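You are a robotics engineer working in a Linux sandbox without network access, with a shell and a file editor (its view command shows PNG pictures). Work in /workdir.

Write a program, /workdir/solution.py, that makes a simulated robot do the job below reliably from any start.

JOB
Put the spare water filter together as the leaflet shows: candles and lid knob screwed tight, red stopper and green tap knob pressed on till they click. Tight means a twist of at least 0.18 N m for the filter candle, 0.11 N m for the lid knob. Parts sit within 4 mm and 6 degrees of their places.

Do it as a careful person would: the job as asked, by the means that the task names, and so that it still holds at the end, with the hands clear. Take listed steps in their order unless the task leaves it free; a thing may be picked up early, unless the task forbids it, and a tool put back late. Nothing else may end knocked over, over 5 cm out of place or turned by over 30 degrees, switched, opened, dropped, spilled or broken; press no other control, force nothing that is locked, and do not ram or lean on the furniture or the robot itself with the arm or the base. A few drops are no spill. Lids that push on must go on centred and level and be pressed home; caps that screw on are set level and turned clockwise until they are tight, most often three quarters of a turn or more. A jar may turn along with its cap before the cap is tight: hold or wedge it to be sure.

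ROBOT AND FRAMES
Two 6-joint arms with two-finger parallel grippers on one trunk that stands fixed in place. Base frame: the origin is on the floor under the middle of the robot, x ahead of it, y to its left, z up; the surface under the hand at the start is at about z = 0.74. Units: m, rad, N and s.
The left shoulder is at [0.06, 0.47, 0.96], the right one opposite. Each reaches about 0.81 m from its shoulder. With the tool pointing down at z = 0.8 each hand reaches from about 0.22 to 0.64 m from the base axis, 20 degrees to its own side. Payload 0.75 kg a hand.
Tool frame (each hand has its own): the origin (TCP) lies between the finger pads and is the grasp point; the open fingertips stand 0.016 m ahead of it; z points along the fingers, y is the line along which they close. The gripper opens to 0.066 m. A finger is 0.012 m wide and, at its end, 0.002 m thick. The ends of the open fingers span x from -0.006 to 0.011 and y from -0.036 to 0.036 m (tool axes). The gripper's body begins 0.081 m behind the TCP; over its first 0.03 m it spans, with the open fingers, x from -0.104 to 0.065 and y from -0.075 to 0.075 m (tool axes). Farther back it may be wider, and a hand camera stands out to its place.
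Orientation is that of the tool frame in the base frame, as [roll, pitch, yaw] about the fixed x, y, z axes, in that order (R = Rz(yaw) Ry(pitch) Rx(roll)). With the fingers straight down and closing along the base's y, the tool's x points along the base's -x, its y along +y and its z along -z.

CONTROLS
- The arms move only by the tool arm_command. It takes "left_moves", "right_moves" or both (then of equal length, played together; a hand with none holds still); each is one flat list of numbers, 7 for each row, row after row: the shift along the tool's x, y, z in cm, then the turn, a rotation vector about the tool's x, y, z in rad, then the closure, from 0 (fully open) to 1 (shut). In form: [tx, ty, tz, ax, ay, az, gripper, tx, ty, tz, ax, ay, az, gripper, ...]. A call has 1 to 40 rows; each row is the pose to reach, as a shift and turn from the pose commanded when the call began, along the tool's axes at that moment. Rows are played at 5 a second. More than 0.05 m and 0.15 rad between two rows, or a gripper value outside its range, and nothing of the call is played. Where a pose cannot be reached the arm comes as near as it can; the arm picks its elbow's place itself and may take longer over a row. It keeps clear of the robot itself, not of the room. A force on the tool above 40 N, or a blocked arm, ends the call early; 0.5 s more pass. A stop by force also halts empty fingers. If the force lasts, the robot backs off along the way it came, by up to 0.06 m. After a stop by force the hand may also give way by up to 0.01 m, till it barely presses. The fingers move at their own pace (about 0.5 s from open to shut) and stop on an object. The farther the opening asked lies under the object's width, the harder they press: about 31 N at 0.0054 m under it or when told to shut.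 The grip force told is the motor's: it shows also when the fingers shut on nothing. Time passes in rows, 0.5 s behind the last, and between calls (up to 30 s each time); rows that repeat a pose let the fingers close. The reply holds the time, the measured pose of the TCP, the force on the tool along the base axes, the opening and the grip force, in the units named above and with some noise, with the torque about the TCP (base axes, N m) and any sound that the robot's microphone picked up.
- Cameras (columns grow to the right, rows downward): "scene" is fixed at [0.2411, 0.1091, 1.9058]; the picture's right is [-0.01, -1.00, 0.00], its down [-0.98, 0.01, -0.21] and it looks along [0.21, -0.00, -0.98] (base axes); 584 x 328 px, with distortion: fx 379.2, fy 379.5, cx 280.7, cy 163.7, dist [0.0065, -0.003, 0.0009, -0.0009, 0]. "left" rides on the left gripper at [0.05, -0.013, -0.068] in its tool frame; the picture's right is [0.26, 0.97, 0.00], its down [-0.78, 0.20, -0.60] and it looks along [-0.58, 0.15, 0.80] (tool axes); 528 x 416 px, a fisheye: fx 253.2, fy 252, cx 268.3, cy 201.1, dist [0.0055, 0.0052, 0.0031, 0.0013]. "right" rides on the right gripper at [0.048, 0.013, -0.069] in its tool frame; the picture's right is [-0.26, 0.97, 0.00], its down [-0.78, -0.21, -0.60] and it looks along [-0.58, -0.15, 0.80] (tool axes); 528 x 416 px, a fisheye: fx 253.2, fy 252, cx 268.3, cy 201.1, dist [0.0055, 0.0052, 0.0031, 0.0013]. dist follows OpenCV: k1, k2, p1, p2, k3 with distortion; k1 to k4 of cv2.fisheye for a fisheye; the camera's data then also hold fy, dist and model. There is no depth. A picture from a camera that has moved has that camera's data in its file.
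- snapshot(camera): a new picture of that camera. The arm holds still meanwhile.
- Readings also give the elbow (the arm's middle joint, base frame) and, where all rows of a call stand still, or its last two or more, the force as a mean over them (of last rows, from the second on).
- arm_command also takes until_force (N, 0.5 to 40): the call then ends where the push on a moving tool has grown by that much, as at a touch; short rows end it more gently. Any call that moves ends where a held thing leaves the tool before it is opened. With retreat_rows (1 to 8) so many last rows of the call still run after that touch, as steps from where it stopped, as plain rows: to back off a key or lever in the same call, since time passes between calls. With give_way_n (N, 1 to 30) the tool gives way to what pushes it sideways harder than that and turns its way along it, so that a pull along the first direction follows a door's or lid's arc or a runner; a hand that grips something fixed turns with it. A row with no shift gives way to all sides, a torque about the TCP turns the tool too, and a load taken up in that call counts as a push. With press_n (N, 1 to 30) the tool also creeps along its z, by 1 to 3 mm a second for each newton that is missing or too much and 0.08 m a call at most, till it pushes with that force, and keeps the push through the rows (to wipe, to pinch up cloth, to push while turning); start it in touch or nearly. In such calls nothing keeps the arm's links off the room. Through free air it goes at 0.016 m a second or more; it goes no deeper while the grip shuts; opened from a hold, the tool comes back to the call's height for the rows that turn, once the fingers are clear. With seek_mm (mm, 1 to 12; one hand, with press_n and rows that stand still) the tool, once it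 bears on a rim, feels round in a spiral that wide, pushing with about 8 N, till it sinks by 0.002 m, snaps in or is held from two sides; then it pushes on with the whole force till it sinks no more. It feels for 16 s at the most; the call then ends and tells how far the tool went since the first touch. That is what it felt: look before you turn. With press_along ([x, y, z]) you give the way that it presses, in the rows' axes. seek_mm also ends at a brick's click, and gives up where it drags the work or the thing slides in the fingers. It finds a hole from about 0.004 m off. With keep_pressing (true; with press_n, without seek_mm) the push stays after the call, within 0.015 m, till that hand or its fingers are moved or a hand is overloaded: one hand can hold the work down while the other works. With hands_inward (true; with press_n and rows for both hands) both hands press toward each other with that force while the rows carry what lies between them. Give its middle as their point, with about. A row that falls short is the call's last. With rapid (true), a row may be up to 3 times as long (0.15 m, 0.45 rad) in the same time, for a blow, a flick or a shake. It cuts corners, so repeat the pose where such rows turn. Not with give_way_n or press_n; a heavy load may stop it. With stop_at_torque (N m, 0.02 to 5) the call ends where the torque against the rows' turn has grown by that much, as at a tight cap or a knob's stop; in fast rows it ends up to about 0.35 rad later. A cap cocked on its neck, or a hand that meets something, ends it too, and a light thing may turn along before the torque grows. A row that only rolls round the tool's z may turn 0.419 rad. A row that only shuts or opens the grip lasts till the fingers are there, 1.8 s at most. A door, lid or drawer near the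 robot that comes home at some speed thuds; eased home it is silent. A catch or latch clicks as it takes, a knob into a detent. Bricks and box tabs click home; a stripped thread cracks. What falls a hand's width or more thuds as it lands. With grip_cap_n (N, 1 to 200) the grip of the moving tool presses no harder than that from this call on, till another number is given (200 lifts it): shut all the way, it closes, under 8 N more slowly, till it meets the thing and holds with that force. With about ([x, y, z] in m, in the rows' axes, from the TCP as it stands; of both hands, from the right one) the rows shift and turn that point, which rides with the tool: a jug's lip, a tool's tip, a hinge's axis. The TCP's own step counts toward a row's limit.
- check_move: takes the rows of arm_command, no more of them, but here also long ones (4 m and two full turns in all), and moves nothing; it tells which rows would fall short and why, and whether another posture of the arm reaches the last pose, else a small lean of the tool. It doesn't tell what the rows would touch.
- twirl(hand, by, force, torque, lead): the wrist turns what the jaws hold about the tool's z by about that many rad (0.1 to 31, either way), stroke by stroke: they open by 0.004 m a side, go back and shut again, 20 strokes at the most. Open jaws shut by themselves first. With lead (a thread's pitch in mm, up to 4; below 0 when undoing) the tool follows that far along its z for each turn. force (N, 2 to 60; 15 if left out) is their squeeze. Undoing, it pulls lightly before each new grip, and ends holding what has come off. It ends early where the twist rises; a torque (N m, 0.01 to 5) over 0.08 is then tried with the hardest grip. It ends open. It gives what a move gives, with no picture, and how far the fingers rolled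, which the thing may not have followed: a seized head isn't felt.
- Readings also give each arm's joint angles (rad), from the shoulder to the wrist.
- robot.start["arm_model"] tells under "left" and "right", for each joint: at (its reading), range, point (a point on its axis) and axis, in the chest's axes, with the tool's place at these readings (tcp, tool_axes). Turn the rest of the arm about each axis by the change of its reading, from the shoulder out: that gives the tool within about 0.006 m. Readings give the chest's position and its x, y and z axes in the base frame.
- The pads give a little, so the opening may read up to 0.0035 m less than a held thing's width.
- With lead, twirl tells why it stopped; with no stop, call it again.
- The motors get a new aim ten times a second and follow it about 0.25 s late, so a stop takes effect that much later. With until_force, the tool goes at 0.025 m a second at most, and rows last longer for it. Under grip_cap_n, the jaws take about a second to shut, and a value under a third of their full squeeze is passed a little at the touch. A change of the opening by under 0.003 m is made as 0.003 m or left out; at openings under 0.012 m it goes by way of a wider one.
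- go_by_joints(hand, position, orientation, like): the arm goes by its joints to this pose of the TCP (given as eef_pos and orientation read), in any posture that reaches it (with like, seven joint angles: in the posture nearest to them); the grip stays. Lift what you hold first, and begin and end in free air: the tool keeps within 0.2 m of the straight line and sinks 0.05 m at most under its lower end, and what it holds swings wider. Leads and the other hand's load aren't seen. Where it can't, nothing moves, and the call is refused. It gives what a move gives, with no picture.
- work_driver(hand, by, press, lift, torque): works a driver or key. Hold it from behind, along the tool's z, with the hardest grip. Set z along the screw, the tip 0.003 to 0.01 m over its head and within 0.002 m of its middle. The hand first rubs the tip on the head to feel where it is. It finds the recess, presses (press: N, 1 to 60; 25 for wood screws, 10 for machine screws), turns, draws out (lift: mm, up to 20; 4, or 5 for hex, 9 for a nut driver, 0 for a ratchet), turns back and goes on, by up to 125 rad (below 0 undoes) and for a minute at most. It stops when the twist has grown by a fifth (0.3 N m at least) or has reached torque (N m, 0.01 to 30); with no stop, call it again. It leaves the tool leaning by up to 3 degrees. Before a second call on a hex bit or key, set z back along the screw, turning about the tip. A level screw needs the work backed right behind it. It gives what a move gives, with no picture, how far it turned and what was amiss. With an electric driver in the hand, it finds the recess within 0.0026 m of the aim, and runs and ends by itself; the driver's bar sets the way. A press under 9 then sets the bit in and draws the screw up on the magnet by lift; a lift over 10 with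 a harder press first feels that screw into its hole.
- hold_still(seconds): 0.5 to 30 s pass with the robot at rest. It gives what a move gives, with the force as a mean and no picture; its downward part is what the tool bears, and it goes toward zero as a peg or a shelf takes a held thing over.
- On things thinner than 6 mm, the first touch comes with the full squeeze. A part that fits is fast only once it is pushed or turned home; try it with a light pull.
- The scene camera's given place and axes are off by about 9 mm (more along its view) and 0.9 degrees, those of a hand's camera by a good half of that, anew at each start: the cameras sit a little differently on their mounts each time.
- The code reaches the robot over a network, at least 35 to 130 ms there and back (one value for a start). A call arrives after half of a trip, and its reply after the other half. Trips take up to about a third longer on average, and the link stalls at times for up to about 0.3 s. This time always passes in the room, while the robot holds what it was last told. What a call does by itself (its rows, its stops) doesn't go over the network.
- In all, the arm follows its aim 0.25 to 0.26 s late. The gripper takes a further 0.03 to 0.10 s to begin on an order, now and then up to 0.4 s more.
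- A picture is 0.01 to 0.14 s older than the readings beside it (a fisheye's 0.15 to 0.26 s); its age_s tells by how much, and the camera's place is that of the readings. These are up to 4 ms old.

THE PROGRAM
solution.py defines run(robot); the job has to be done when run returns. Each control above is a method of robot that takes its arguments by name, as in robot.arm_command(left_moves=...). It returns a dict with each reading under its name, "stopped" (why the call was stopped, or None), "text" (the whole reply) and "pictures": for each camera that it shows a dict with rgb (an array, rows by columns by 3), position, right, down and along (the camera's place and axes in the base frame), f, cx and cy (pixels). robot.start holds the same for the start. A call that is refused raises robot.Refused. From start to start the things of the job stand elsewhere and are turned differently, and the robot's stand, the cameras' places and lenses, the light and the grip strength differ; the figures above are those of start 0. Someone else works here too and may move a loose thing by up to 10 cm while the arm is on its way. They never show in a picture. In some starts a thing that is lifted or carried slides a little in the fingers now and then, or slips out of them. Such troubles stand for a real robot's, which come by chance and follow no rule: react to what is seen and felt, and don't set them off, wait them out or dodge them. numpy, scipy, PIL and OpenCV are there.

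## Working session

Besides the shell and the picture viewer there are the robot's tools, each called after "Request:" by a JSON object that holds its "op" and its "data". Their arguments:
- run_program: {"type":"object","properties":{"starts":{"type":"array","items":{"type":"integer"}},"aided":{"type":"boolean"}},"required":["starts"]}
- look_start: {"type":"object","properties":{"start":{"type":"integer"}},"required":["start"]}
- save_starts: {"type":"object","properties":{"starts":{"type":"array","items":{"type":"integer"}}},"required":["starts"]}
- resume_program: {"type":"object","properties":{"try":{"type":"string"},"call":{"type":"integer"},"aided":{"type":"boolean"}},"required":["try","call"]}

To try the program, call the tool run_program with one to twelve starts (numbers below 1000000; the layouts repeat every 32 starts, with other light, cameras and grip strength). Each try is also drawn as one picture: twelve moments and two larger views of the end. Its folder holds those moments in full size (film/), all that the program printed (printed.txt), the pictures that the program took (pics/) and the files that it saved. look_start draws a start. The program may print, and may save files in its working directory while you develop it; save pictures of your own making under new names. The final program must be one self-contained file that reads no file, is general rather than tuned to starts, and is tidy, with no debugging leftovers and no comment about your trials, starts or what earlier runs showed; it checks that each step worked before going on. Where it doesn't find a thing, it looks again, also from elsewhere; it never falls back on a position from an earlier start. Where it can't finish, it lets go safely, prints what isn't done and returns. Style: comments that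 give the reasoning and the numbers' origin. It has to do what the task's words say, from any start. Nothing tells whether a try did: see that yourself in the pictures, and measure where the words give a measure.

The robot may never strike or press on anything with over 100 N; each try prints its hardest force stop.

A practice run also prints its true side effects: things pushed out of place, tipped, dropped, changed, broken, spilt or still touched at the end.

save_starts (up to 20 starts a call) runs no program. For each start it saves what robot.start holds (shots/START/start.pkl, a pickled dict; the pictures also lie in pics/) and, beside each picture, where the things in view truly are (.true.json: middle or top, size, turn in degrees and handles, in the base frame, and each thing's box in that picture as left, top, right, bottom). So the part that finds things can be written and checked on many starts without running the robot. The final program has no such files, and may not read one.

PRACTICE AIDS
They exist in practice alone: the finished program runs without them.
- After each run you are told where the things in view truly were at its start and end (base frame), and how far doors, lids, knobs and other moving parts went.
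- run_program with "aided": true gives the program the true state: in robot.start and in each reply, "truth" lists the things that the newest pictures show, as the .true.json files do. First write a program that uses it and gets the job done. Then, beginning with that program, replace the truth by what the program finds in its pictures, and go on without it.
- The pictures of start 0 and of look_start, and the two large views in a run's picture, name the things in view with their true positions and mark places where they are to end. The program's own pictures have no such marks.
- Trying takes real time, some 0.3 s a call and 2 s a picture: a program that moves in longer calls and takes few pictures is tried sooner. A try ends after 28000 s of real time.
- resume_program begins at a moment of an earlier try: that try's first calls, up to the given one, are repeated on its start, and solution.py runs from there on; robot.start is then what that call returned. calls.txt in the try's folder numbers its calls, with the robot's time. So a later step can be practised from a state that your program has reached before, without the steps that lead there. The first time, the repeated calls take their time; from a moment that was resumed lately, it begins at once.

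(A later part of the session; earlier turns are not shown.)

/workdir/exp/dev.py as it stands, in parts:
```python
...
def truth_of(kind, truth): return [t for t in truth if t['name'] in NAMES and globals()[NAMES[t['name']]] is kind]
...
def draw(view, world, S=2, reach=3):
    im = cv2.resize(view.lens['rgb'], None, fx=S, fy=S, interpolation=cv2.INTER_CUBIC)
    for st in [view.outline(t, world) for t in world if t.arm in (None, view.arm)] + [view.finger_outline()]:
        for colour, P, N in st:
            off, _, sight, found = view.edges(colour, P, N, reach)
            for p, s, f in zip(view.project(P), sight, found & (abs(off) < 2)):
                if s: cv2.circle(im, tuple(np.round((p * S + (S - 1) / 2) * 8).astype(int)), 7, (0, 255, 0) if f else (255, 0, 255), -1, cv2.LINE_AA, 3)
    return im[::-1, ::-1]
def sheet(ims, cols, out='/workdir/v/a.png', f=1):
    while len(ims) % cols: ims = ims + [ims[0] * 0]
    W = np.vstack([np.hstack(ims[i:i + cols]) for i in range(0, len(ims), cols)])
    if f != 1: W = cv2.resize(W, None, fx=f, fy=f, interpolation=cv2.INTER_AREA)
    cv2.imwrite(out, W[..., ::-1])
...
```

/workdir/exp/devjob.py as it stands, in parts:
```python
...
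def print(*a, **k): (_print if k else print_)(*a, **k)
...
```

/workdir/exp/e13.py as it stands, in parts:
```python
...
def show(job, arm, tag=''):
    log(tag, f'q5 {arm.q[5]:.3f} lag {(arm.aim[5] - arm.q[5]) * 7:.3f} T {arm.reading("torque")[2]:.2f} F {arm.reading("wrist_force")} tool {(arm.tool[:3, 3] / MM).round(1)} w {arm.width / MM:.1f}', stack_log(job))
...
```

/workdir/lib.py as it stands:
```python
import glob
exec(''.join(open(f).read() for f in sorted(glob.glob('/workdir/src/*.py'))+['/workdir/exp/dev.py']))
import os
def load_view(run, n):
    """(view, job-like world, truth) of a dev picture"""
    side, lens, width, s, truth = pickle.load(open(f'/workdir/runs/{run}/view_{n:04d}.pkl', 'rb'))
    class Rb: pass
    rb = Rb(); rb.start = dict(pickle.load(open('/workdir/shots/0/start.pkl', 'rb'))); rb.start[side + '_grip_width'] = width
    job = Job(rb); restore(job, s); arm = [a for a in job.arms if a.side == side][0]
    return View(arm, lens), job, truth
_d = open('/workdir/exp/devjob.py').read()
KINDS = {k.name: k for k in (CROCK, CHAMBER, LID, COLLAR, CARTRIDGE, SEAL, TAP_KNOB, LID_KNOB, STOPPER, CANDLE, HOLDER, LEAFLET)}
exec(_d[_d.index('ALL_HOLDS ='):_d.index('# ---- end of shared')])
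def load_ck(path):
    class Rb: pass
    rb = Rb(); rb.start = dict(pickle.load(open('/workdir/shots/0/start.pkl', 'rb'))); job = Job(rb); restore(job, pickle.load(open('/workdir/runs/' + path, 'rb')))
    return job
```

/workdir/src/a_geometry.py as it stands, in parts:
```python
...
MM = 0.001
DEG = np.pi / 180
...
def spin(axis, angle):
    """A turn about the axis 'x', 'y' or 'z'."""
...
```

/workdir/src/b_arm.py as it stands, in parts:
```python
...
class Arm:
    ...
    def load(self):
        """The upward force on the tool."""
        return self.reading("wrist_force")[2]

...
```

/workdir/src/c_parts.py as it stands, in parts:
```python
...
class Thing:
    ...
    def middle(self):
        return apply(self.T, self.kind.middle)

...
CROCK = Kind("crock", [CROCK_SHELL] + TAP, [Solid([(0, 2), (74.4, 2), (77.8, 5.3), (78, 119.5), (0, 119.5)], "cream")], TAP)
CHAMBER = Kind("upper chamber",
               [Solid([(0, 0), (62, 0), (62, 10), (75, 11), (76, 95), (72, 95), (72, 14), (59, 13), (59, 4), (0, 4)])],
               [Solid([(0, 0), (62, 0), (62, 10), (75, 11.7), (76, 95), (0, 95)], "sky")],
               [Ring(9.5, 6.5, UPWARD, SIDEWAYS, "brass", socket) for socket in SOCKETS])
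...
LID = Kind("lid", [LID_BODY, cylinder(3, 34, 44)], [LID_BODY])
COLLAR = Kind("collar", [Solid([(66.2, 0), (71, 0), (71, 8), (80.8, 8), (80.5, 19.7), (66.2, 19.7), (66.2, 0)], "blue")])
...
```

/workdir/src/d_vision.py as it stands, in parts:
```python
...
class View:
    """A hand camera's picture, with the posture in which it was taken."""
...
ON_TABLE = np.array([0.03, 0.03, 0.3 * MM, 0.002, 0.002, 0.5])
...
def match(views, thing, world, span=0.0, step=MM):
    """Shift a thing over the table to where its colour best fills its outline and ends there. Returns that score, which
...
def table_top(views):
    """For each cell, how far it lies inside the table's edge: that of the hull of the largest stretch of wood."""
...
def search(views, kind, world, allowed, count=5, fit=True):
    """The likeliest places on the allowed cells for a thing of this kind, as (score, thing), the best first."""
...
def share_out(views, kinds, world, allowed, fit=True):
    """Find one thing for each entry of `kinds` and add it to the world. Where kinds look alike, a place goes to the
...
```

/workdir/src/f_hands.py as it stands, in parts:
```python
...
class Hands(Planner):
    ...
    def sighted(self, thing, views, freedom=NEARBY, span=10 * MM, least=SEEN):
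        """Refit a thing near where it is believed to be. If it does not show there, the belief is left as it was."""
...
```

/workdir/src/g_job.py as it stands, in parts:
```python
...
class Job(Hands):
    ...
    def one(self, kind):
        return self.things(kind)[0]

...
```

```bash
cd /workdir; sed -n '/STEP press the tap/,$p' runs/022_start8/log.txt | cut -c1-190 | grep -v "^  "
```

```text
[218] STEP press the tap knob on
[218]  next_move tap knob right lean 0 cost 0.2 from [ 0.4  -0.32] -> crock [ 0.226 -0.071  0.796]
[224]   saw crock -3.7 -0.3 0.5 yaw -0.2 score 0.63 n 376 moved 1.2/0.1
[230]   saw tap knob -4.6 -0.3 0.5 score 0.67 n 47 moved 1.1/0.1
[235]  lower -0.8 F 1
[238]  grasp tap knob width 22.4 tool miss [-0.2  0.3 -1.3]
[241]   saw held tap knob -4.8 -1.0 -0.4 score 0.44 n 30 moved 0.7/0.1
[247]   saw held tap knob -3.8 -0.0 -0.1 tilt 1/1 score 0.59 n 30 moved 0.2/0.0
[247]   saw crock -3.3 -0.3 0.9 yaw -0.2 score 0.54 n 90 moved 0.6/0.1
[250]   saw held tap knob -3.7 0.9 0.5 score 0.56 n 30 moved 0.1/0.0
[250]   saw crock -2.9 -0.2 0.7 yaw -0.2 score 0.68 n 52 moved 0.5/0.1
[270]  lower 5.9 F 6 held tap knob -3.1 1.1 0.2 tilt 0/1 | tap knob in crock: -0.4 -120.3 67.0 tilt 1 yaw -87/-94
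[275]    >> arm_command {} heard: snap
[275]  press F 15
[278]  let_go tap knob -3.1 1.6 0.3 tap knob in crock: 0.6 -120.2 66.0 tilt 0 yaw -87/-94
[278] STACK [351. -81.] -94.0 t0 | knob 1 -120 66
[278] CHECKPOINT 2 t=388 real=468 in calls=427 cpu=27
[278] STEP put the cartridge in
[278]  next_move cartridge left lean 10 cost 0.9 from [0.533 0.242] -> crock [ 0.348 -0.08   0.763]
[291]   saw crock -3.6 0.5 -0.4 yaw -0.0 score 0.65 n 212 moved 1.3/0.3
[296]   saw cartridge -2.7 1.0 -0.2 score 0.80 n 100 moved 1.1/0.1
[299]  lower 0.4 F 1
[300]  grasp cartridge width 41.6 tool miss [-0.4  0.5  0.3]
[303]   saw held cartridge -3.2 0.6 0.4 tilt 1/1 score 0.73 n 100 moved 0.3/0.3
[309]   saw held cartridge -2.2 -0.2 0.9 score 0.58 n 99 moved 0.5/0.1
[309]   saw crock -3.8 0.6 -0.2 yaw -0.0 score 0.45 n 63 moved 0.4/0.0
[316]   saw held cartridge -2.1 -0.9 0.6 tilt 1/1 score 0.51 n 99 moved 0.0/0.1
[316]   saw crock -4.0 0.6 0.4 yaw -0.0 score 0.37 n 58 moved 0.6/0.0
[333]  lower 5.5 F 5 held cartridge -2.1 0.0 0.9 tilt 1/1 | cartridge in crock: 0.3 -0.9 60.0 tilt 1 yaw 179/-94
[336]  let_go cartridge -4.1 0.8 0.3 cartridge in crock: 0.2 0.1 60.0 tilt 0 yaw 179/-94
[336] STACK [351. -81.] -94.0 t0 | cartridge 0 0 60 | knob 1 -120 66
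[336] CHECKPOINT 3 t=462 real=539 in calls=496 cpu=29
[336] STEP put the collar on
[336]  next_move collar left lean 0 cost 0.4 from [0.501 0.108] -> crock [ 0.347 -0.081  0.852]
[345]   saw crock -3.4 0.4 -0.7 yaw -0.2 score 0.62 n 223 moved 1.3/0.2
[351]   saw collar -2.5 -0.0 0.0 score 0.72 n 108 moved 0.5/0.5
[358]  lower -2.1 F 2
[359]  grasp collar width 14.9 tool miss [ 0.3  0.4 -2.1]
[362]   saw held collar -5.2 -1.3 0.8 score 0.73 n 47 moved 1.9/0.7
[370]   saw held collar -5.2 -0.3 1.7 tilt 1/1 score 0.71 n 46 moved 0.2/0.5
[370]   saw crock -3.6 0.3 -0.7 yaw -0.2 score 0.22 n 13 moved 0.2/0.0
[387]  lower 8.5 F 6 held collar -5.6 -0.4 2.6 | collar in crock: 1.1 1.1 122.0 tilt 0 yaw -93/-94
[390]  let_go collar -4.6 1.2 -0.9 collar in crock: 1.1 1.1 122.0 tilt 0 yaw -93/-94
[401]   saw crock -3.7 0.6 -0.6 yaw 0.1 score 0.58 n 92 moved 0.4/0.3
[401]   saw collar -3.8 0.4 0.2 score 0.73 n 371 moved 1.9/0.2
[401]  misfit collar [1.2 1.1 1. ] tilt 0.2 yaw 90.0 | collar in crock: 1.1 1.1 122.0 tilt 0 yaw -93/-94
[401] STACK [351. -81.] -94.0 t0 | cartridge 0 0 60 | collar 1 1 122 | knob 1 -120 66
[401] CHECKPOINT 4 t=536 real=612 in calls=567 cpu=31
[401] STEP put the upper chamber on
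[410]   saw upper chamber -3.7 -1.0 0.6 yaw 0.3 score 0.63 n 200 moved 0.4/2.6
[410]   saw upper chamber -3.7 -1.0 0.7 yaw -0.7 score 0.66 n 261 moved 0.1/1.1
[410]  next_move upper chamber right lean 0 cost 0.4 from [ 0.522 -0.31 ] -> collar [ 0.348 -0.082  0.862]
[417]   saw collar -3.5 0.7 0.9 score 0.67 n 394 moved 0.8/0.6
[425]   saw upper chamber -3.8 -1.6 1.6 yaw -0.7 score 0.82 n 130 moved 1.1/0.2
[432]  lower 0.1 F 0
[435]  grasp upper chamber width 2.6 tool miss [0.3 0.5 0.1]
[438]   saw held upper chamber -5.4 -1.5 2.2 yaw -0.3 tilt 1/1 score 0.61 n 111 moved 1.6/1.3
[444]   saw held upper chamber -4.0 1.4 1.9 yaw -0.7 tilt 1/1 score 0.66 n 112 moved 0.3/0.4
[444]   saw collar -3.7 0.6 1.0 score 0.57 n 24 moved 0.3/0.0
[470]  lower 4.8 F 4 held upper chamber -4.6 0.7 1.1 yaw -1.1 | upper chamber in collar: -1.1 1.9 57.0 tilt 0 yaw -93/-93
[473]  let_go upper chamber -5.9 -0.1 1.3 yaw -0.9 upper chamber in collar: -1.1 1.9 57.0 tilt 0 yaw -93/-93
[482]   saw collar -3.1 0.9 1.0 score 0.61 n 25 moved 0.7/0.0
[482]   saw upper chamber -3.3 -0.0 1.0 yaw -0.7 score 0.78 n 258 moved 2.0/0.5
[482]  misfit upper chamber [-0.2  1.9 -0.4] tilt 0.5 yaw 0.2 | upper chamber in collar: -1.1 1.9 57.0 tilt 0 yaw -93/-93
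[482] STACK [351. -81.] -94.0 t0 | cartridge 0 0 60 | collar 1 1 122 | chamber -0 3 169 y1 | knob 1 -120 66
[482] CHECKPOINT 5 t=636 real=720 in calls=672 cpu=34
[482] STEP press the stopper in
[482]  next_move stopper right lean 7 cost 13.1 from [ 0.258 -0.563] -> None [ 0.374 -0.67   0.752]
[488]   saw stopper -4.8 -0.8 -0.3 tilt 97/97 score 0.63 n 73 moved 0.7/1.7
[498]  lower 0.6 F 18
[501]    >> arm_command {} stops so far: 1, the hardest at 40 N | stopped in row 1 (right hand): the force on the tool passed its limit at 40 N (the readings are from after the stop)
[502] MISHAP the fingers did not close on the stopper; trying again
[505]  next_move stopper right lean 7 cost 13.2 from [ 0.258 -0.563] -> None [ 0.374 -0.67   0.752]
[510]   saw stopper -5.4 -1.1 -0.8 tilt 97/98 score 0.62 n 72 moved 2.4/0.2
[520]  lower 0.8 F 13
[521]  grasp stopper width 12.5 tool miss [-0.1 -1.4  0.7]
[524]   saw held stopper -6.0 -0.2 1.0 tilt 98/97 score 0.58 n 80 moved 1.9/1.6
[530]   saw held stopper -5.7 -2.1 0.1 tilt 97/97 score 0.60 n 80 moved 0.3/0.3
[535]  lower 2.8 F 11 held stopper -5.6 -2.3 0.3 tilt 98/97 | 
[538]  let_go stopper -5.0 -3.0 0.6 tilt 97/97 
[538]  next_move stopper right lean 47 cost 9.5 from [ 0.388 -0.656] -> holder [ 0.315 -0.498  0.75 ]
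[548]   saw holder -4.7 -1.0 0.8 yaw -0.2 score 0.82 n 96 moved 0.5/0.3
[555]   saw stopper -7.3 -3.4 -1.5 tilt 97/97 score 0.57 n 65 moved 3.1/1.0
[564]  lower -0.0 F 2
[565]  grasp stopper width 12.2 tool miss [ 0.1  0.1 -0.1]
[568]   saw held stopper -7.9 -2.8 -0.1 tilt 97/98 score 0.41 n 16 moved 2.4/0.8
[573]   saw held stopper -4.7 -0.0 -3.0 tilt 1/1 score 0.53 n 16 moved 0.4/1.1
[573]   saw holder -4.9 -0.9 0.9 yaw -0.2 score 0.68 n 32 moved 0.3/0.0
[582]  lower 1.3 F 8 held stopper -5.3 -0.4 -3.0 | stopper in holder: 62.0 1.0 31.0 tilt 0 yaw -111/-90
[585]  let_go stopper -6.1 -0.1 0.7 stopper in holder: 62.0 -0.0 31.0 tilt 0 yaw -111/-90
[585]  next_move stopper right lean 5 cost 0.3 from [ 0.315 -0.498] -> upper chamber [ 0.387 -0.083  0.866]
[595]   saw upper chamber -3.0 -0.1 0.9 yaw -0.9 score 0.79 n 201 moved 0.3/0.5
[601]   saw stopper -4.5 -0.9 0.6 score 0.53 n 55 moved 1.8/0.4
[607]  lower -0.2 F 1
[608]  grasp stopper width 12.5 tool miss [ 0.2 -0.5 -0.5]
[611]   saw held stopper -5.1 -0.5 0.0 tilt 0/1 score 0.60 n 31 moved 0.5/0.2
[617]   saw held stopper -3.8 0.8 -0.7 tilt 0/1 score 0.55 n 27 moved 1.7/0.5
[617]   saw upper chamber -2.7 -0.2 1.6 yaw -0.7 score 0.61 n 82 moved 0.7/0.2
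[621]   saw held stopper -4.4 1.2 -1.4 tilt 0/2 score 0.53 n 26 moved 0.6/0.3
[621]   saw upper chamber -2.3 -0.0 1.0 yaw -0.7 score 0.58 n 47 moved 0.7/0.1
[631]  lower 7.8 F 7 held stopper -3.9 0.9 -2.4 tilt 1/1 | stopper in upper chamber: 2.0 38.2 30.0 tilt 1 yaw 70/-93
[643] MISHAP the stopper did not click; trying again
[653]   saw held stopper -4.1 -0.0 -7.0 tilt 1/27 score 0.05 n 33 moved 1.9/0.1
[653]   saw holder -4.4 -0.3 1.1 yaw 0.4 score 0.70 n 32 moved 0.6/0.4
[672]  lower 1.8 F 5 held stopper -3.2 0.3 -7.8 tilt 0/26 | stopper in holder: -62.0 -0.1 36.0 tilt 26 yaw -111/-91
[675]  let_go stopper -20.7 3.8 7.3 tilt 0/96 stopper in holder: -58.3 16.0 24.0 tilt 96 yaw -100/-91
[675]  next_move stopper right lean 5 cost 0.3 from [ 0.315 -0.374] -> upper chamber [ 0.388 -0.084  0.866]
[684]   saw upper chamber -2.8 0.4 1.0 yaw -0.4 score 0.77 n 218 moved 2.2/0.7
[689]   saw stopper -11.3 0.9 6.9 tilt 0/96 score 0.38 n 55 moved 9.9/0.2
[698]  lower -0.2 F 1
[700] MISHAP the fingers did not close on the stopper; trying again
[703]  next_move stopper right lean 5 cost 0.3 from [ 0.325 -0.377] -> upper chamber [ 0.386 -0.086  0.866]
[713]   saw upper chamber -3.0 0.4 1.2 yaw -0.4 score 0.77 n 217 moved 0.3/0.1
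[719]   saw stopper -11.8 -0.2 5.9 tilt 0/94 score 0.40 n 54 moved 1.9/0.2
[725]  lower -0.2 F 2
[727] MISHAP the fingers did not close on the stopper; trying again
[730]  next_move stopper right lean 5 cost 0.3 from [ 0.323 -0.377] -> upper chamber [ 0.386 -0.086  0.866]
[740]   saw upper chamber -2.8 0.4 1.2 yaw -0.4 score 0.77 n 216 moved 0.2/0.1
[746]   saw stopper -12.7 -0.7 5.4 tilt 1/94 score 0.43 n 55 moved 1.6/0.2
[751]  lower -0.1 F 2
[753] MISHAP the fingers did not close on the stopper; trying again
[756]  next_move stopper right lean 6 cost 0.3 from [ 0.323 -0.379] -> upper chamber [ 0.386 -0.085  0.866]
[766]   saw upper chamber -3.0 0.6 1.1 yaw -0.4 score 0.77 n 220 moved 0.3/0.1
[773]   saw stopper -12.3 -0.7 5.1 tilt 1/94 score 0.44 n 54 moved 0.5/0.2
[779]  lower -0.2 F 1
[781] MISHAP the fingers did not close on the stopper; trying again
[781] FAILED Traceback (most recent call last):
<run_path>.Trouble: it went wrong too often
```

```bash
cd /workdir; grep -n "MISHAP\|CHECKPOINT\|FAILED\|MOVED\|STACK\|Trouble\|Error" runs/022_start3/log.txt | cut -c1-200; sed -n '/STEP press the stopper/,$p' runs/022_start3/log.txt | cut -c1-170 | grep -v "^  " | head -120
```

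```text
2:[64] STACK [407. -41.] 86.0 t0 
3:[64] CHECKPOINT 0 t=106 real=149 in calls=114 cpu=20
35:[201] STACK [289. -56.] 87.0 t0 
36:[201] CHECKPOINT 1 t=325 real=388 in calls=344 cpu=28
52:[257] STACK [289. -56.] 86.0 t0 | knob 1 -120 66
53:[257] CHECKPOINT 2 t=387 real=459 in calls=414 cpu=30
67:[318] STACK [289. -56.] 86.0 t0 | cartridge -1 -1 60 | knob 1 -120 66
68:[318] CHECKPOINT 3 t=462 real=529 in calls=482 cpu=31
83:[376] STACK [289. -56.] 86.0 t0 | cartridge -1 -1 60 | collar -2 -0 122 | knob 1 -120 66
84:[376] CHECKPOINT 4 t=534 real=598 in calls=548 cpu=34
101:[448] STACK [289. -56.] 86.0 t0 | cartridge -1 -1 60 | collar 0 0 122 | chamber 0 1 169 y1 | knob 1 -120 66
102:[448] CHECKPOINT 5 t=630 real=694 in calls=641 cpu=37
133:[594] MISHAP the stopper did not click; trying again
152:[681] STACK [289. -56.] 86.0 t0 | cartridge -1 -1 60 | collar 0 1 122 | chamber -1 1 169 y2 | knob 1 -120 66 | stopper -1 37 146
153:[681] CHECKPOINT 6 t=918 real=1008 in calls=949 cpu=44
165:[723] MISHAP the upper chamber is not where it was; trying again
179:[774] MISHAP the upper chamber is not where it was; trying again
189:[824] MISHAP the seal lies awkwardly in the hand; trying again
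205:[897] STACK [289. -56.] 86.0 t0 | cartridge -1 -1 60 | collar 0 1 122 | chamber -1 1 169 y2 | seal -30 -12 130 | knob 1 -120 66 | stopper -2 37 146
206:[897] CHECKPOINT 7 t=1171 real=1276 in calls=1211 cpu=51
214:[929] MISHAP the seal lies awkwardly in the hand; trying again
224:[981] MISHAP the seal lies awkwardly in the hand; trying again
238:[1034] MISHAP the upper chamber is not where it was; trying again
248:[1079] MISHAP the seal lies awkwardly in the hand; trying again
262:[1133] MISHAP the upper chamber is not where it was; trying again
272:[1174] MISHAP the seal lies awkwardly in the hand; trying again
273:[1174] FAILED Traceback (most recent call last):
278:    raise Trouble("it went wrong too often")
279:<run_path>.Trouble: it went wrong too often
[448] STEP press the stopper in
[448]  next_move stopper right lean 7 cost 12.9 from [ 0.569 -0.341] -> None [ 0.582 -0.346  0.752]
[454]   saw stopper 2.5 1.5 -0.9 tilt 97/97 score 0.63 n 73 moved 1.2/0.8
[464]  lower 0.7 F 10
[465]  grasp stopper width 12.4 tool miss [ 1.2 -1.5  0.8]
[468]   saw held stopper 4.0 1.1 -0.1 tilt 98/98 score 0.58 n 78 moved 1.6/0.5
[474]   saw held stopper 4.0 2.0 0.2 tilt 97/97 score 0.55 n 79 moved 0.5/0.4
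[478]  lower 3.7 F 6 held stopper 4.5 2.1 0.2 tilt 97/97 | 
[481]  let_go stopper 6.0 5.0 0.6 tilt 97/97 
[481]  next_move stopper right lean 47 cost 9.6 from [ 0.568 -0.332] -> holder [ 0.322 -0.322  0.75 ]
[491]   saw holder 3.0 0.7 -0.4 yaw 0.4 score 0.80 n 80 moved 0.7/0.1
[500]   saw stopper 3.2 1.9 0.6 tilt 97/97 score 0.60 n 67 moved 4.1/0.4
[506]  lower 0.1 F 1
[507]  grasp stopper width 12.4 tool miss [-0.2 -0.6  0.2]
[510]   saw held stopper 4.1 1.9 1.2 tilt 95/97 score 0.15 n 24 moved 0.7/2.5
[517]   saw held stopper 2.5 0.2 -0.3 tilt 1/2 score 0.44 n 24 moved 0.7/0.7
[517]   saw holder 3.0 0.7 -0.4 yaw 0.4 score 0.00 n 0 moved 0.0/0.0
[530]  lower 6.3 F 10 held stopper 2.5 0.2 0.5 tilt 1/1 | stopper in holder: -63.0 0.0 31.0 tilt 1 yaw -41/-90
[533]  let_go stopper 2.5 -0.3 -0.8 stopper in holder: -63.0 0.0 31.0 tilt 0 yaw -41/-90
[533]  next_move stopper right lean 5 cost 0.3 from [ 0.322 -0.322] -> upper chamber [ 0.253 -0.053  0.866]
[546]   saw upper chamber 0.5 1.2 0.9 yaw 0.4 score 0.70 n 297 moved 0.5/0.2
[554]   saw stopper 2.9 0.4 -0.8 score 0.54 n 56 moved 0.8/0.3
[563]  lower -0.2 F 2
[564]  grasp stopper width 12.4 tool miss [-0.6 -0.  -0.2]
[567]   saw held stopper 3.5 1.6 -1.4 score 0.61 n 29 moved 0.7/0.2
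[573]   saw held stopper 1.3 0.6 -0.9 score 0.53 n 31 moved 0.8/0.1
[573]   saw upper chamber 0.2 1.2 0.9 yaw 0.5 score 0.63 n 84 moved 0.2/0.1
[577]   saw held stopper 2.7 -0.1 -1.5 tilt 0/1 score 0.25 n 27 moved 2.1/0.6
[577]   saw upper chamber 0.4 1.3 1.0 yaw 0.5 score 0.61 n 52 moved 0.3/0.2
[582]  lower 8.4 F 9 held stopper 2.6 -0.4 -1.8 tilt 0/1 | stopper in upper chamber: 2.0 38.2 30.0 tilt 1 yaw -154/87
[594] MISHAP the stopper did not click; trying again
[602]   saw held stopper 5.5 0.3 -6.2 tilt 0/13 score 0.45 n 36 moved 3.4/0.1
[602]   saw holder 4.0 1.1 -0.3 yaw -0.6 score 0.41 n 10 moved 1.1/0.0
[616]  lower 3.9 F 9 held stopper 5.4 -0.1 -5.8 tilt 0/13 | stopper in holder: -63.0 -0.9 35.0 tilt 13 yaw -39/-89
[619]  let_go stopper 4.6 1.1 -0.7 stopper in holder: -62.0 0.1 31.0 tilt 0 yaw -39/-89
[619]  next_move stopper right lean 5 cost 0.3 from [ 0.322 -0.323] -> upper chamber [ 0.253 -0.053  0.866]
[630]   saw upper chamber 0.5 0.5 0.8 yaw -0.2 score 0.65 n 193 moved 0.8/0.4
[636]   saw stopper 3.1 0.9 -0.8 score 0.53 n 56 moved 1.5/0.4
[644]  lower 0.4 F 1
[645]  grasp stopper width 12.4 tool miss [1.2 0.4 0.3]
[648]   saw held stopper 3.9 1.1 -1.1 score 0.53 n 31 moved 0.3/0.0
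[654]   saw held stopper 1.1 0.3 -0.9 tilt 1/1 score 0.44 n 32 moved 0.6/0.1
[654]   saw upper chamber -0.1 0.4 0.7 yaw -0.3 score 0.65 n 87 moved 0.6/0.1
[658]   saw held stopper 2.8 -1.0 -1.6 tilt 1/1 score 0.22 n 28 moved 2.1/0.6
[658]   saw upper chamber 0.2 0.4 0.7 yaw -0.2 score 0.59 n 52 moved 0.3/0.2
[671]  lower 4.4 F 8 held stopper 2.2 -0.9 -2.2 tilt 0/1 | stopper in upper chamber: 0.8 35.0 26.0 tilt 1 yaw -141/88
[678]    >> arm_command {} heard: snap
[678]  press F 20
[681]  let_go stopper 0.3 0.9 0.4 stopper in upper chamber: 0.7 36.0 24.0 tilt 0 yaw -141/88
[681] STACK [289. -56.] 86.0 t0 | cartridge -1 -1 60 | collar 0 1 122 | chamber -1 1 169 y2 | knob 1 -120 66 | stopper -1 37 146
[681] CHECKPOINT 6 t=918 real=1008 in calls=949 cpu=44
[681] STEP put the first seal on
[681]  next_move seal right lean 0 cost 2.6 from [ 0.426 -0.501] -> upper chamber [ 0.299 -0.086  0.865]
[691]   saw upper chamber 0.0 1.4 1.0 yaw -0.3 score 0.67 n 249 moved 0.3/0.2
[699]   saw seal 3.4 1.0 2.0 score 0.48 n 76 moved 2.1/0.1
[708]  lower 0.5 F 1
[709]  grasp seal width 9.0 tool miss [ 0.1 -0.2  0.4]
[712]   saw held seal 5.1 1.6 0.4 tilt 0/1 score 0.73 n 68 moved 1.7/0.4
[719]   saw held seal 1.8 0.7 0.7 tilt 0/1 score 0.34 n 68 moved 0.2/0.1
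[719]   saw upper chamber -0.0 1.4 1.2 yaw 0.1 score 0.43 n 137 moved 0.2/0.4
[723]   saw held seal 2.0 1.1 0.8 tilt 0/1 score 0.09 n 68 moved 0.2/0.3
[723]   saw upper chamber -0.0 1.4 1.2 yaw 0.1 score 0.08 n 103 moved 0.0/0.0
[723] MISHAP the upper chamber is not where it was; trying again
[731]   saw held seal 2.2 0.7 0.5 tilt 0/1 score 0.58 n 68 moved 0.4/0.2
[736]  lower 3.7 F 7 held seal 2.4 0.8 -0.3 tilt 1/2 | 
[739]  let_go seal 2.0 1.0 0.0 
[739]  next_move seal right lean 0 cost 2.9 from [ 0.3 -0.2] -> upper chamber [ 0.299 -0.086  0.865]
[747]   saw upper chamber -0.0 1.4 0.8 yaw 0.2 score 0.60 n 274 moved 0.4/0.1
[753]   saw seal 1.2 1.5 1.0 score 0.36 n 76 moved 1.4/0.1
[758]  lower -1.0 F 1
[761]  grasp seal width 9.2 tool miss [ 0.8  0.8 -1.3]
[764]   saw held seal 2.4 0.4 0.1 score 0.66 n 66 moved 2.0/0.4
[770]   saw held seal 1.8 0.7 -0.1 tilt 0/1 score 0.31 n 67 moved 0.3/0.1
[770]   saw upper chamber 0.2 1.4 1.0 yaw 0.3 score 0.43 n 141 moved 0.4/0.1
[774]   saw held seal 1.7 1.0 0.2 tilt 0/1 score 0.09 n 67 moved 0.1/0.4
[774]   saw upper chamber 0.2 1.4 1.0 yaw 0.3 score 0.07 n 103 moved 0.0/0.0
[774] MISHAP the upper chamber is not where it was; trying again
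[782]   saw held seal 2.9 0.6 -0.3 tilt 0/1 score 0.62 n 67 moved 0.2/0.2
[787]  lower 3.3 F 10 held seal 3.3 1.0 0.3 tilt 0/1 | 
[790]  let_go seal 5.0 1.0 0.0 
[790]  next_move seal right lean 0 cost 2.6 from [ 0.34 -0.2 ] -> upper chamber [ 0.299 -0.086  0.865]
[804]   saw upper chamber -0.2 1.6 0.9 yaw -0.2 score 0.67 n 251 moved 0.4/0.6
[810]   saw seal 1.9 1.4 0.7 score 0.47 n 79 moved 3.2/0.1
[820]  lower -0.2 F 1
[821]  grasp seal width 9.2 tool miss [-1.1 -0.7 -0.8]
[824]   saw held seal 2.6 0.9 0.1 tilt 1/1 score 0.73 n 67 moved 1.4/0.4
[824] MISHAP the seal lies awkwardly in the hand; trying again
[830]   saw held seal 2.7 1.0 -0.2 tilt 0/1 score 0.62 n 67 moved 0.3/0.2
[837]  lower 3.5 F 8 held seal 2.8 0.3 0.5 tilt 0/1 | 
[840]  let_go seal 2.0 0.0 0.0 
[840]  next_move seal right lean 0 cost 2.6 from [ 0.34 -0.24] -> upper chamber [ 0.299 -0.086  0.865]
[851]   saw upper chamber 0.0 1.4 1.0 yaw -0.2 score 0.65 n 259 moved 0.2/0.1
[858]   saw seal 2.0 0.5 -0.1 score 0.47 n 76 moved 0.5/0.1
[866]  lower 0.3 F 2
[867]  grasp seal width 8.7 tool miss [ 0.4 -0.1  0. ]
[870]   saw held seal 2.5 0.1 -0.2 tilt 0/2 score 0.67 n 51 moved 1.8/0.2
[879]   saw held seal 1.8 -0.2 -0.4 tilt 0/2 score 0.42 n 51 moved 0.3/0.1
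[879]   saw upper chamber -0.1 1.5 1.0 yaw -0.0 score 0.48 n 148 moved 0.1/0.2
[883]   saw held seal 1.8 -0.1 0.3 tilt 0/2 score 0.01 n 51 moved 0.0/0.0
[883]   saw upper chamber 0.2 1.3 1.0 yaw 0.3 score 0.23 n 94 moved 0.3/0.3
[894]  lower 7.5 F 8 held seal 1.7 -0.3 -0.0 tilt 0/2 | seal in upper chamber: -28.6 -12.0 11.0 tilt 2 yaw -116/88
[897]  let_go seal 0.4 1.0 0.4 seal in upper chamber: -29.6 -12.0 8.0 tilt 0 yaw -116/88
[897] STACK [289. -56.] 86.0 t0 | cartridge -1 -1 60 | collar 0 1 122 | chamber -1 1 169 y2 | seal -30 -12 130 | knob 1 -120 66 | stopper -2 37 146
[897] CHECKPOINT 7 t=1171 real=1276 in calls=1211 cpu=51
[897] STEP put the second seal on
[897]  next_move seal right lean 0 cost 2.8 from [ 0.622 -0.273] -> upper chamber [ 0.301 -0.026  0.866]
[908]   saw upper chamber 0.2 0.9 0.8 yaw -0.4 score 0.47 n 289 moved 0.4/0.8
[915]   saw seal 2.7 3.0 0.6 score 0.44 n 78 moved 0.5/0.1
[925]  lower -1.1 F 2
[926]  grasp seal width 9.0 tool miss [-0.2 -0.  -1.3]
[929]   saw held seal 3.2 2.7 -0.1 tilt 1/1 score 0.69 n 64 moved 2.1/0.4
[929] MISHAP the seal lies awkwardly in the hand; trying again
[937]   saw held seal 3.7 1.8 0.4 tilt 0/1 score 0.52 n 63 moved 0.5/0.3
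[941]  lower 3.0 F 7 held seal 3.2 2.6 0.0 tilt 1/1 | 
[944]  let_go seal 8.0 5.0 0.0 
[944]  next_move seal right lean 0 cost 2.6 from [ 0.6  -0.28] -> upper chamber [ 0.301 -0.027  0.865]
[957]   saw upper chamber 0.2 1.2 1.1 yaw 0.3 score 0.53 n 350 moved 0.4/0.7
[966]   saw seal 3.3 2.6 0.4 score 0.42 n 79 moved 5.3/0.1
[975]  lower -1.3 F 1
[978]  grasp seal width 9.7 tool miss [ 0.6 -0.6 -3.3]
```

```bash
cd /workdir; cat > exp/show.py <<'EOF'
import sys
exec(open('/workdir/lib.py').read())
# show.py run:n[:crop] ... ; draws the belief *after* the look (taken from the next view's state when 'a' is given)
ims=[]
for a in sys.argv[2:]:
    run,n=a.split(':')[:2]; v,job,tt=load_view(run,int(n))
    im=draw(v,job.world,2)
    if sys.argv[1]=='c': im=im[100:580,270:750]
    elif sys.argv[1]=='r': im=cv2.resize(v.lens['rgb'],None,fx=2,fy=2,interpolation=cv2.INTER_CUBIC)[::-1,::-1][100:580,270:750]
    elif sys.argv[1]=='f': im=cv2.resize(im,None,fx=.55,fy=.55,interpolation=cv2.INTER_AREA)
    ims.append(np.ascontiguousarray(im))
sheet(ims,min(3,len(ims)))
EOF
python3 exp/show.py c 022_start3:567 022_start3:573 022_start3:577 022_start8:611 022_start8:617 022_start8:621
```

```text
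(no output)
```

View /workdir/v/a.png

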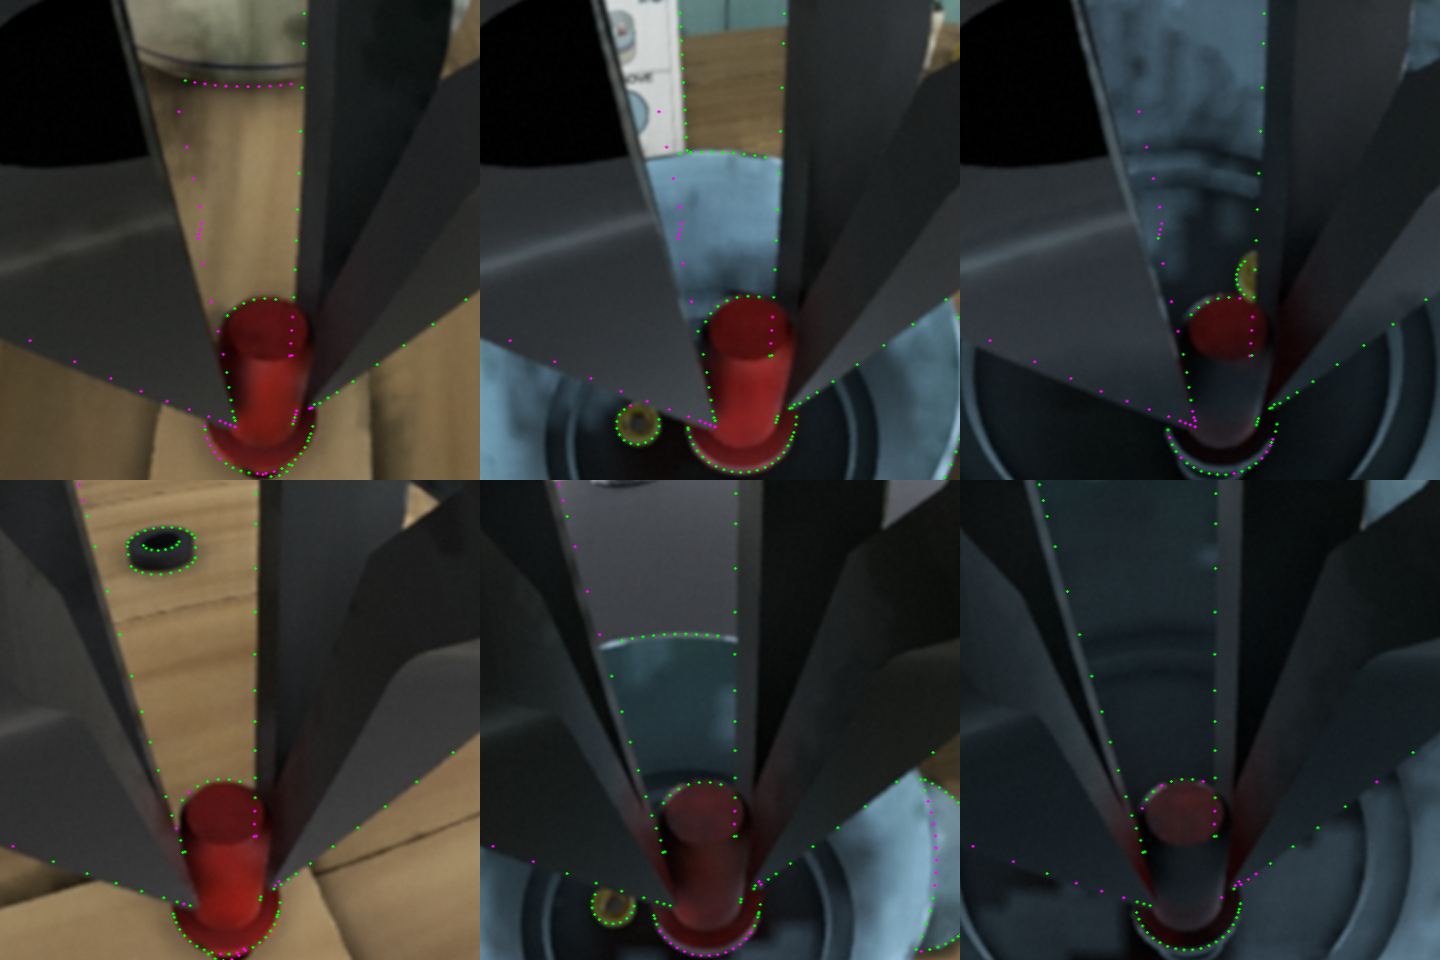

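```bash
cd /workdir; cat >> lib.py <<'EOF'
def survey_of(run):
    fs = sorted(glob.glob(f'/workdir/runs/{run}/view_*.pkl'))[:18]
    class Rb: pass
    rb = Rb(); rb.start = dict(pickle.load(open('/workdir/shots/0/start.pkl', 'rb'))); job = Job(rb); views = []; truth = {}
    for f in fs:
        side, lens, width, s, tt = pickle.load(open(f, 'rb'))
        views.append(View([a for a in job.arms if a.side == side][0], lens))
    from truth import truth as T_
    return job, views, T_(int(run.split('start')[1]) % 32)
EOF
cat > exp/s1.py <<'EOF'
import sys,time
exec(open('/workdir/lib.py').read())
job,views,tt=survey_of(sys.argv[1])
table=table_top(views); world=[]
for kind in (COLLAR,LID,CHAMBER):
    print(kind.name,[(round(s,2),t.middle[:2].round(3).tolist()) for s,t in search(views,kind,world,table>.01,fit=False)], truth_of(kind,tt)[0]['centre'])
    share_out(views,[kind],world,table>.01,fit=False)
sheet([cv2.resize(v.lens['rgb'],None,fx=.55,fy=.55)[::-1,::-1] for v in views[9:]],5)
EOF
python3 exp/s1.py 022_start29; cat truth.py | head -30
```

```text
collar [(np.float64(0.48), [0.553, 0.124]), (np.float64(0.45), [0.556, 0.12]), (np.float64(0.29), [0.548, 0.101]), (np.float64(0.15), [0.56, 0.143]), (np.float64(0.04), [0.312, -0.172])] [0.555, 0.105, 0.75]
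lid [(np.float64(0.64), [0.364, 0.16]), (np.float64(0.2), [0.684, -0.375]), (np.float64(0.19), [0.682, -0.39]), (np.float64(0.16), [0.769, -0.345]), (np.float64(0.13), [0.885, -0.379])] [0.367, 0.157, 0.762]
upper chamber [(np.float64(0.39), [0.36, 0.164]), (np.float64(0.24), [0.679, -0.347]), (np.float64(0.23), [0.7, -0.356]), (np.float64(0.11), [0.862, -0.378]), (np.float64(0.09), [0.98, 0.442])] [0.648, -0.353, 0.787]
import json,glob
def truth(s):
    out=[]
    for c in ['scene','left','right']:
        for t in json.load(open(f'/workdir/shots/{s}/pics/000_{c}.true.json'))['things']:
            if not any(o['name']==t['name'] and o['centre']==t['centre'] for o in out): out.append(t)
    return out
```

View /workdir/v/a.png

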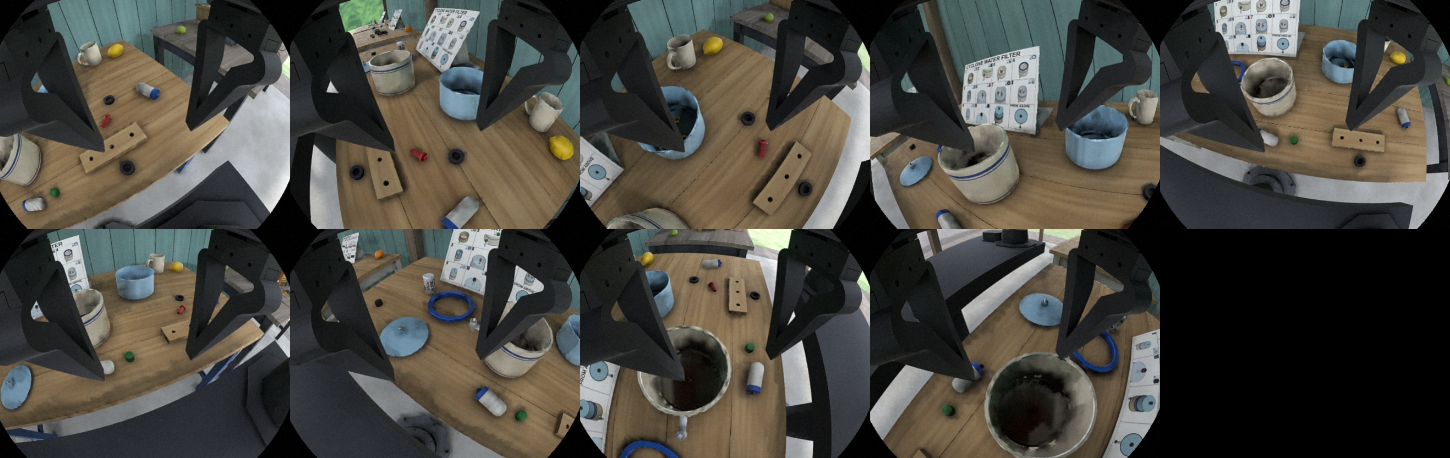

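```bash
cd /workdir; ls runs/022_start14/view_01[56]*; cat > exp/s2.py <<'EOF'
exec(open('/workdir/lib.py').read())
ns=[int(f[-8:-4]) for f in sorted(glob.glob('runs/022_start14/view_01[56]*'))][:2]
L=[load_view('022_start14',n) for n in ns]; job=L[1][1]; views=[]
for v,j,t in L:
    v.arm=[a for a in job.arms if a.side==v.arm.side][0]; views.append(v)
c=job.one(CROCK); job.sighted(c,views,ON_TABLE,.03); start=c.T; c.marks=CROCK.keys; out=[]
for a in range(-180,180,6):
    c.T=start@spin('z',a*DEG); s=match(views,c,job.world,step=2.5*MM); out.append((a,round(s,2),int(c.in_sight)))
print(out); c.T=start; c.marks=CROCK.marks+CROCK.keys
sheet([draw(v,job.world,1.2) for v in views],2)
EOF
python3 exp/s2.py | sed 's/np.float64//g'
```

```text
runs/022_start14/view_0158.pkl
runs/022_start14/view_0162.pkl
runs/022_start14/view_0166.pkl
runs/022_start14/view_0169.pkl
[(-180, (-0.0), 37), (-174, (-0.0), 36), (-168, (0.02), 34), (-162, (0.07), 36), (-156, (0.05), 41), (-150, (0.04), 47), (-144, (0.0), 49), (-138, (0.0), 57), (-132, (0.0), 70), (-126, (-0.0), 69), (-120, (-0.0), 71), (-114, (0.0), 72), (-108, (-0.0), 70), (-102, (0.0), 71), (-96, (0.01), 73), (-90, (0.0), 73), (-84, (-0.0), 71), (-78, (-0.0), 72), (-72, (-0.0), 72), (-66, (-0.01), 72), (-60, (-0.01), 70), (-54, (0.0), 71), (-48, (-0.01), 53), (-42, (0.0), 37), (-36, (0.03), 23), (-30, (0.01), 22), (-24, (0.04), 57), (-18, (0.01), 76), (-12, (-0.01), 82), (-6, (0.01), 82), (0, (0.1), 85), (6, (0.01), 82), (12, (-0.0), 82), (18, (0.05), 83), (24, (0.03), 81), (30, (-0.05), 80), (36, (-0.04), 68), (42, (0.02), 46), (48, (0.06), 30), (54, (0.0), 24), (60, (0.01), 22), (66, (0.01), 21), (72, (0.02), 17), (78, (0.03), 14), (84, (0.18), 11), (90, (0.34), 9), (96, (0.26), 4), (102, (0.0), 0), (108, (0.0), 0), (114, (0.0),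 0), (120, (0.0), 0), (126, (0.0), 0), (132, (0.0), 0), (138, (0.0), 1), (144, (0.0), 11), (150, (0.02), 32), (156, (0.0), 39), (162, (0.0), 38), (168, (0.0), 36), (174, (0.0), 37)]
```

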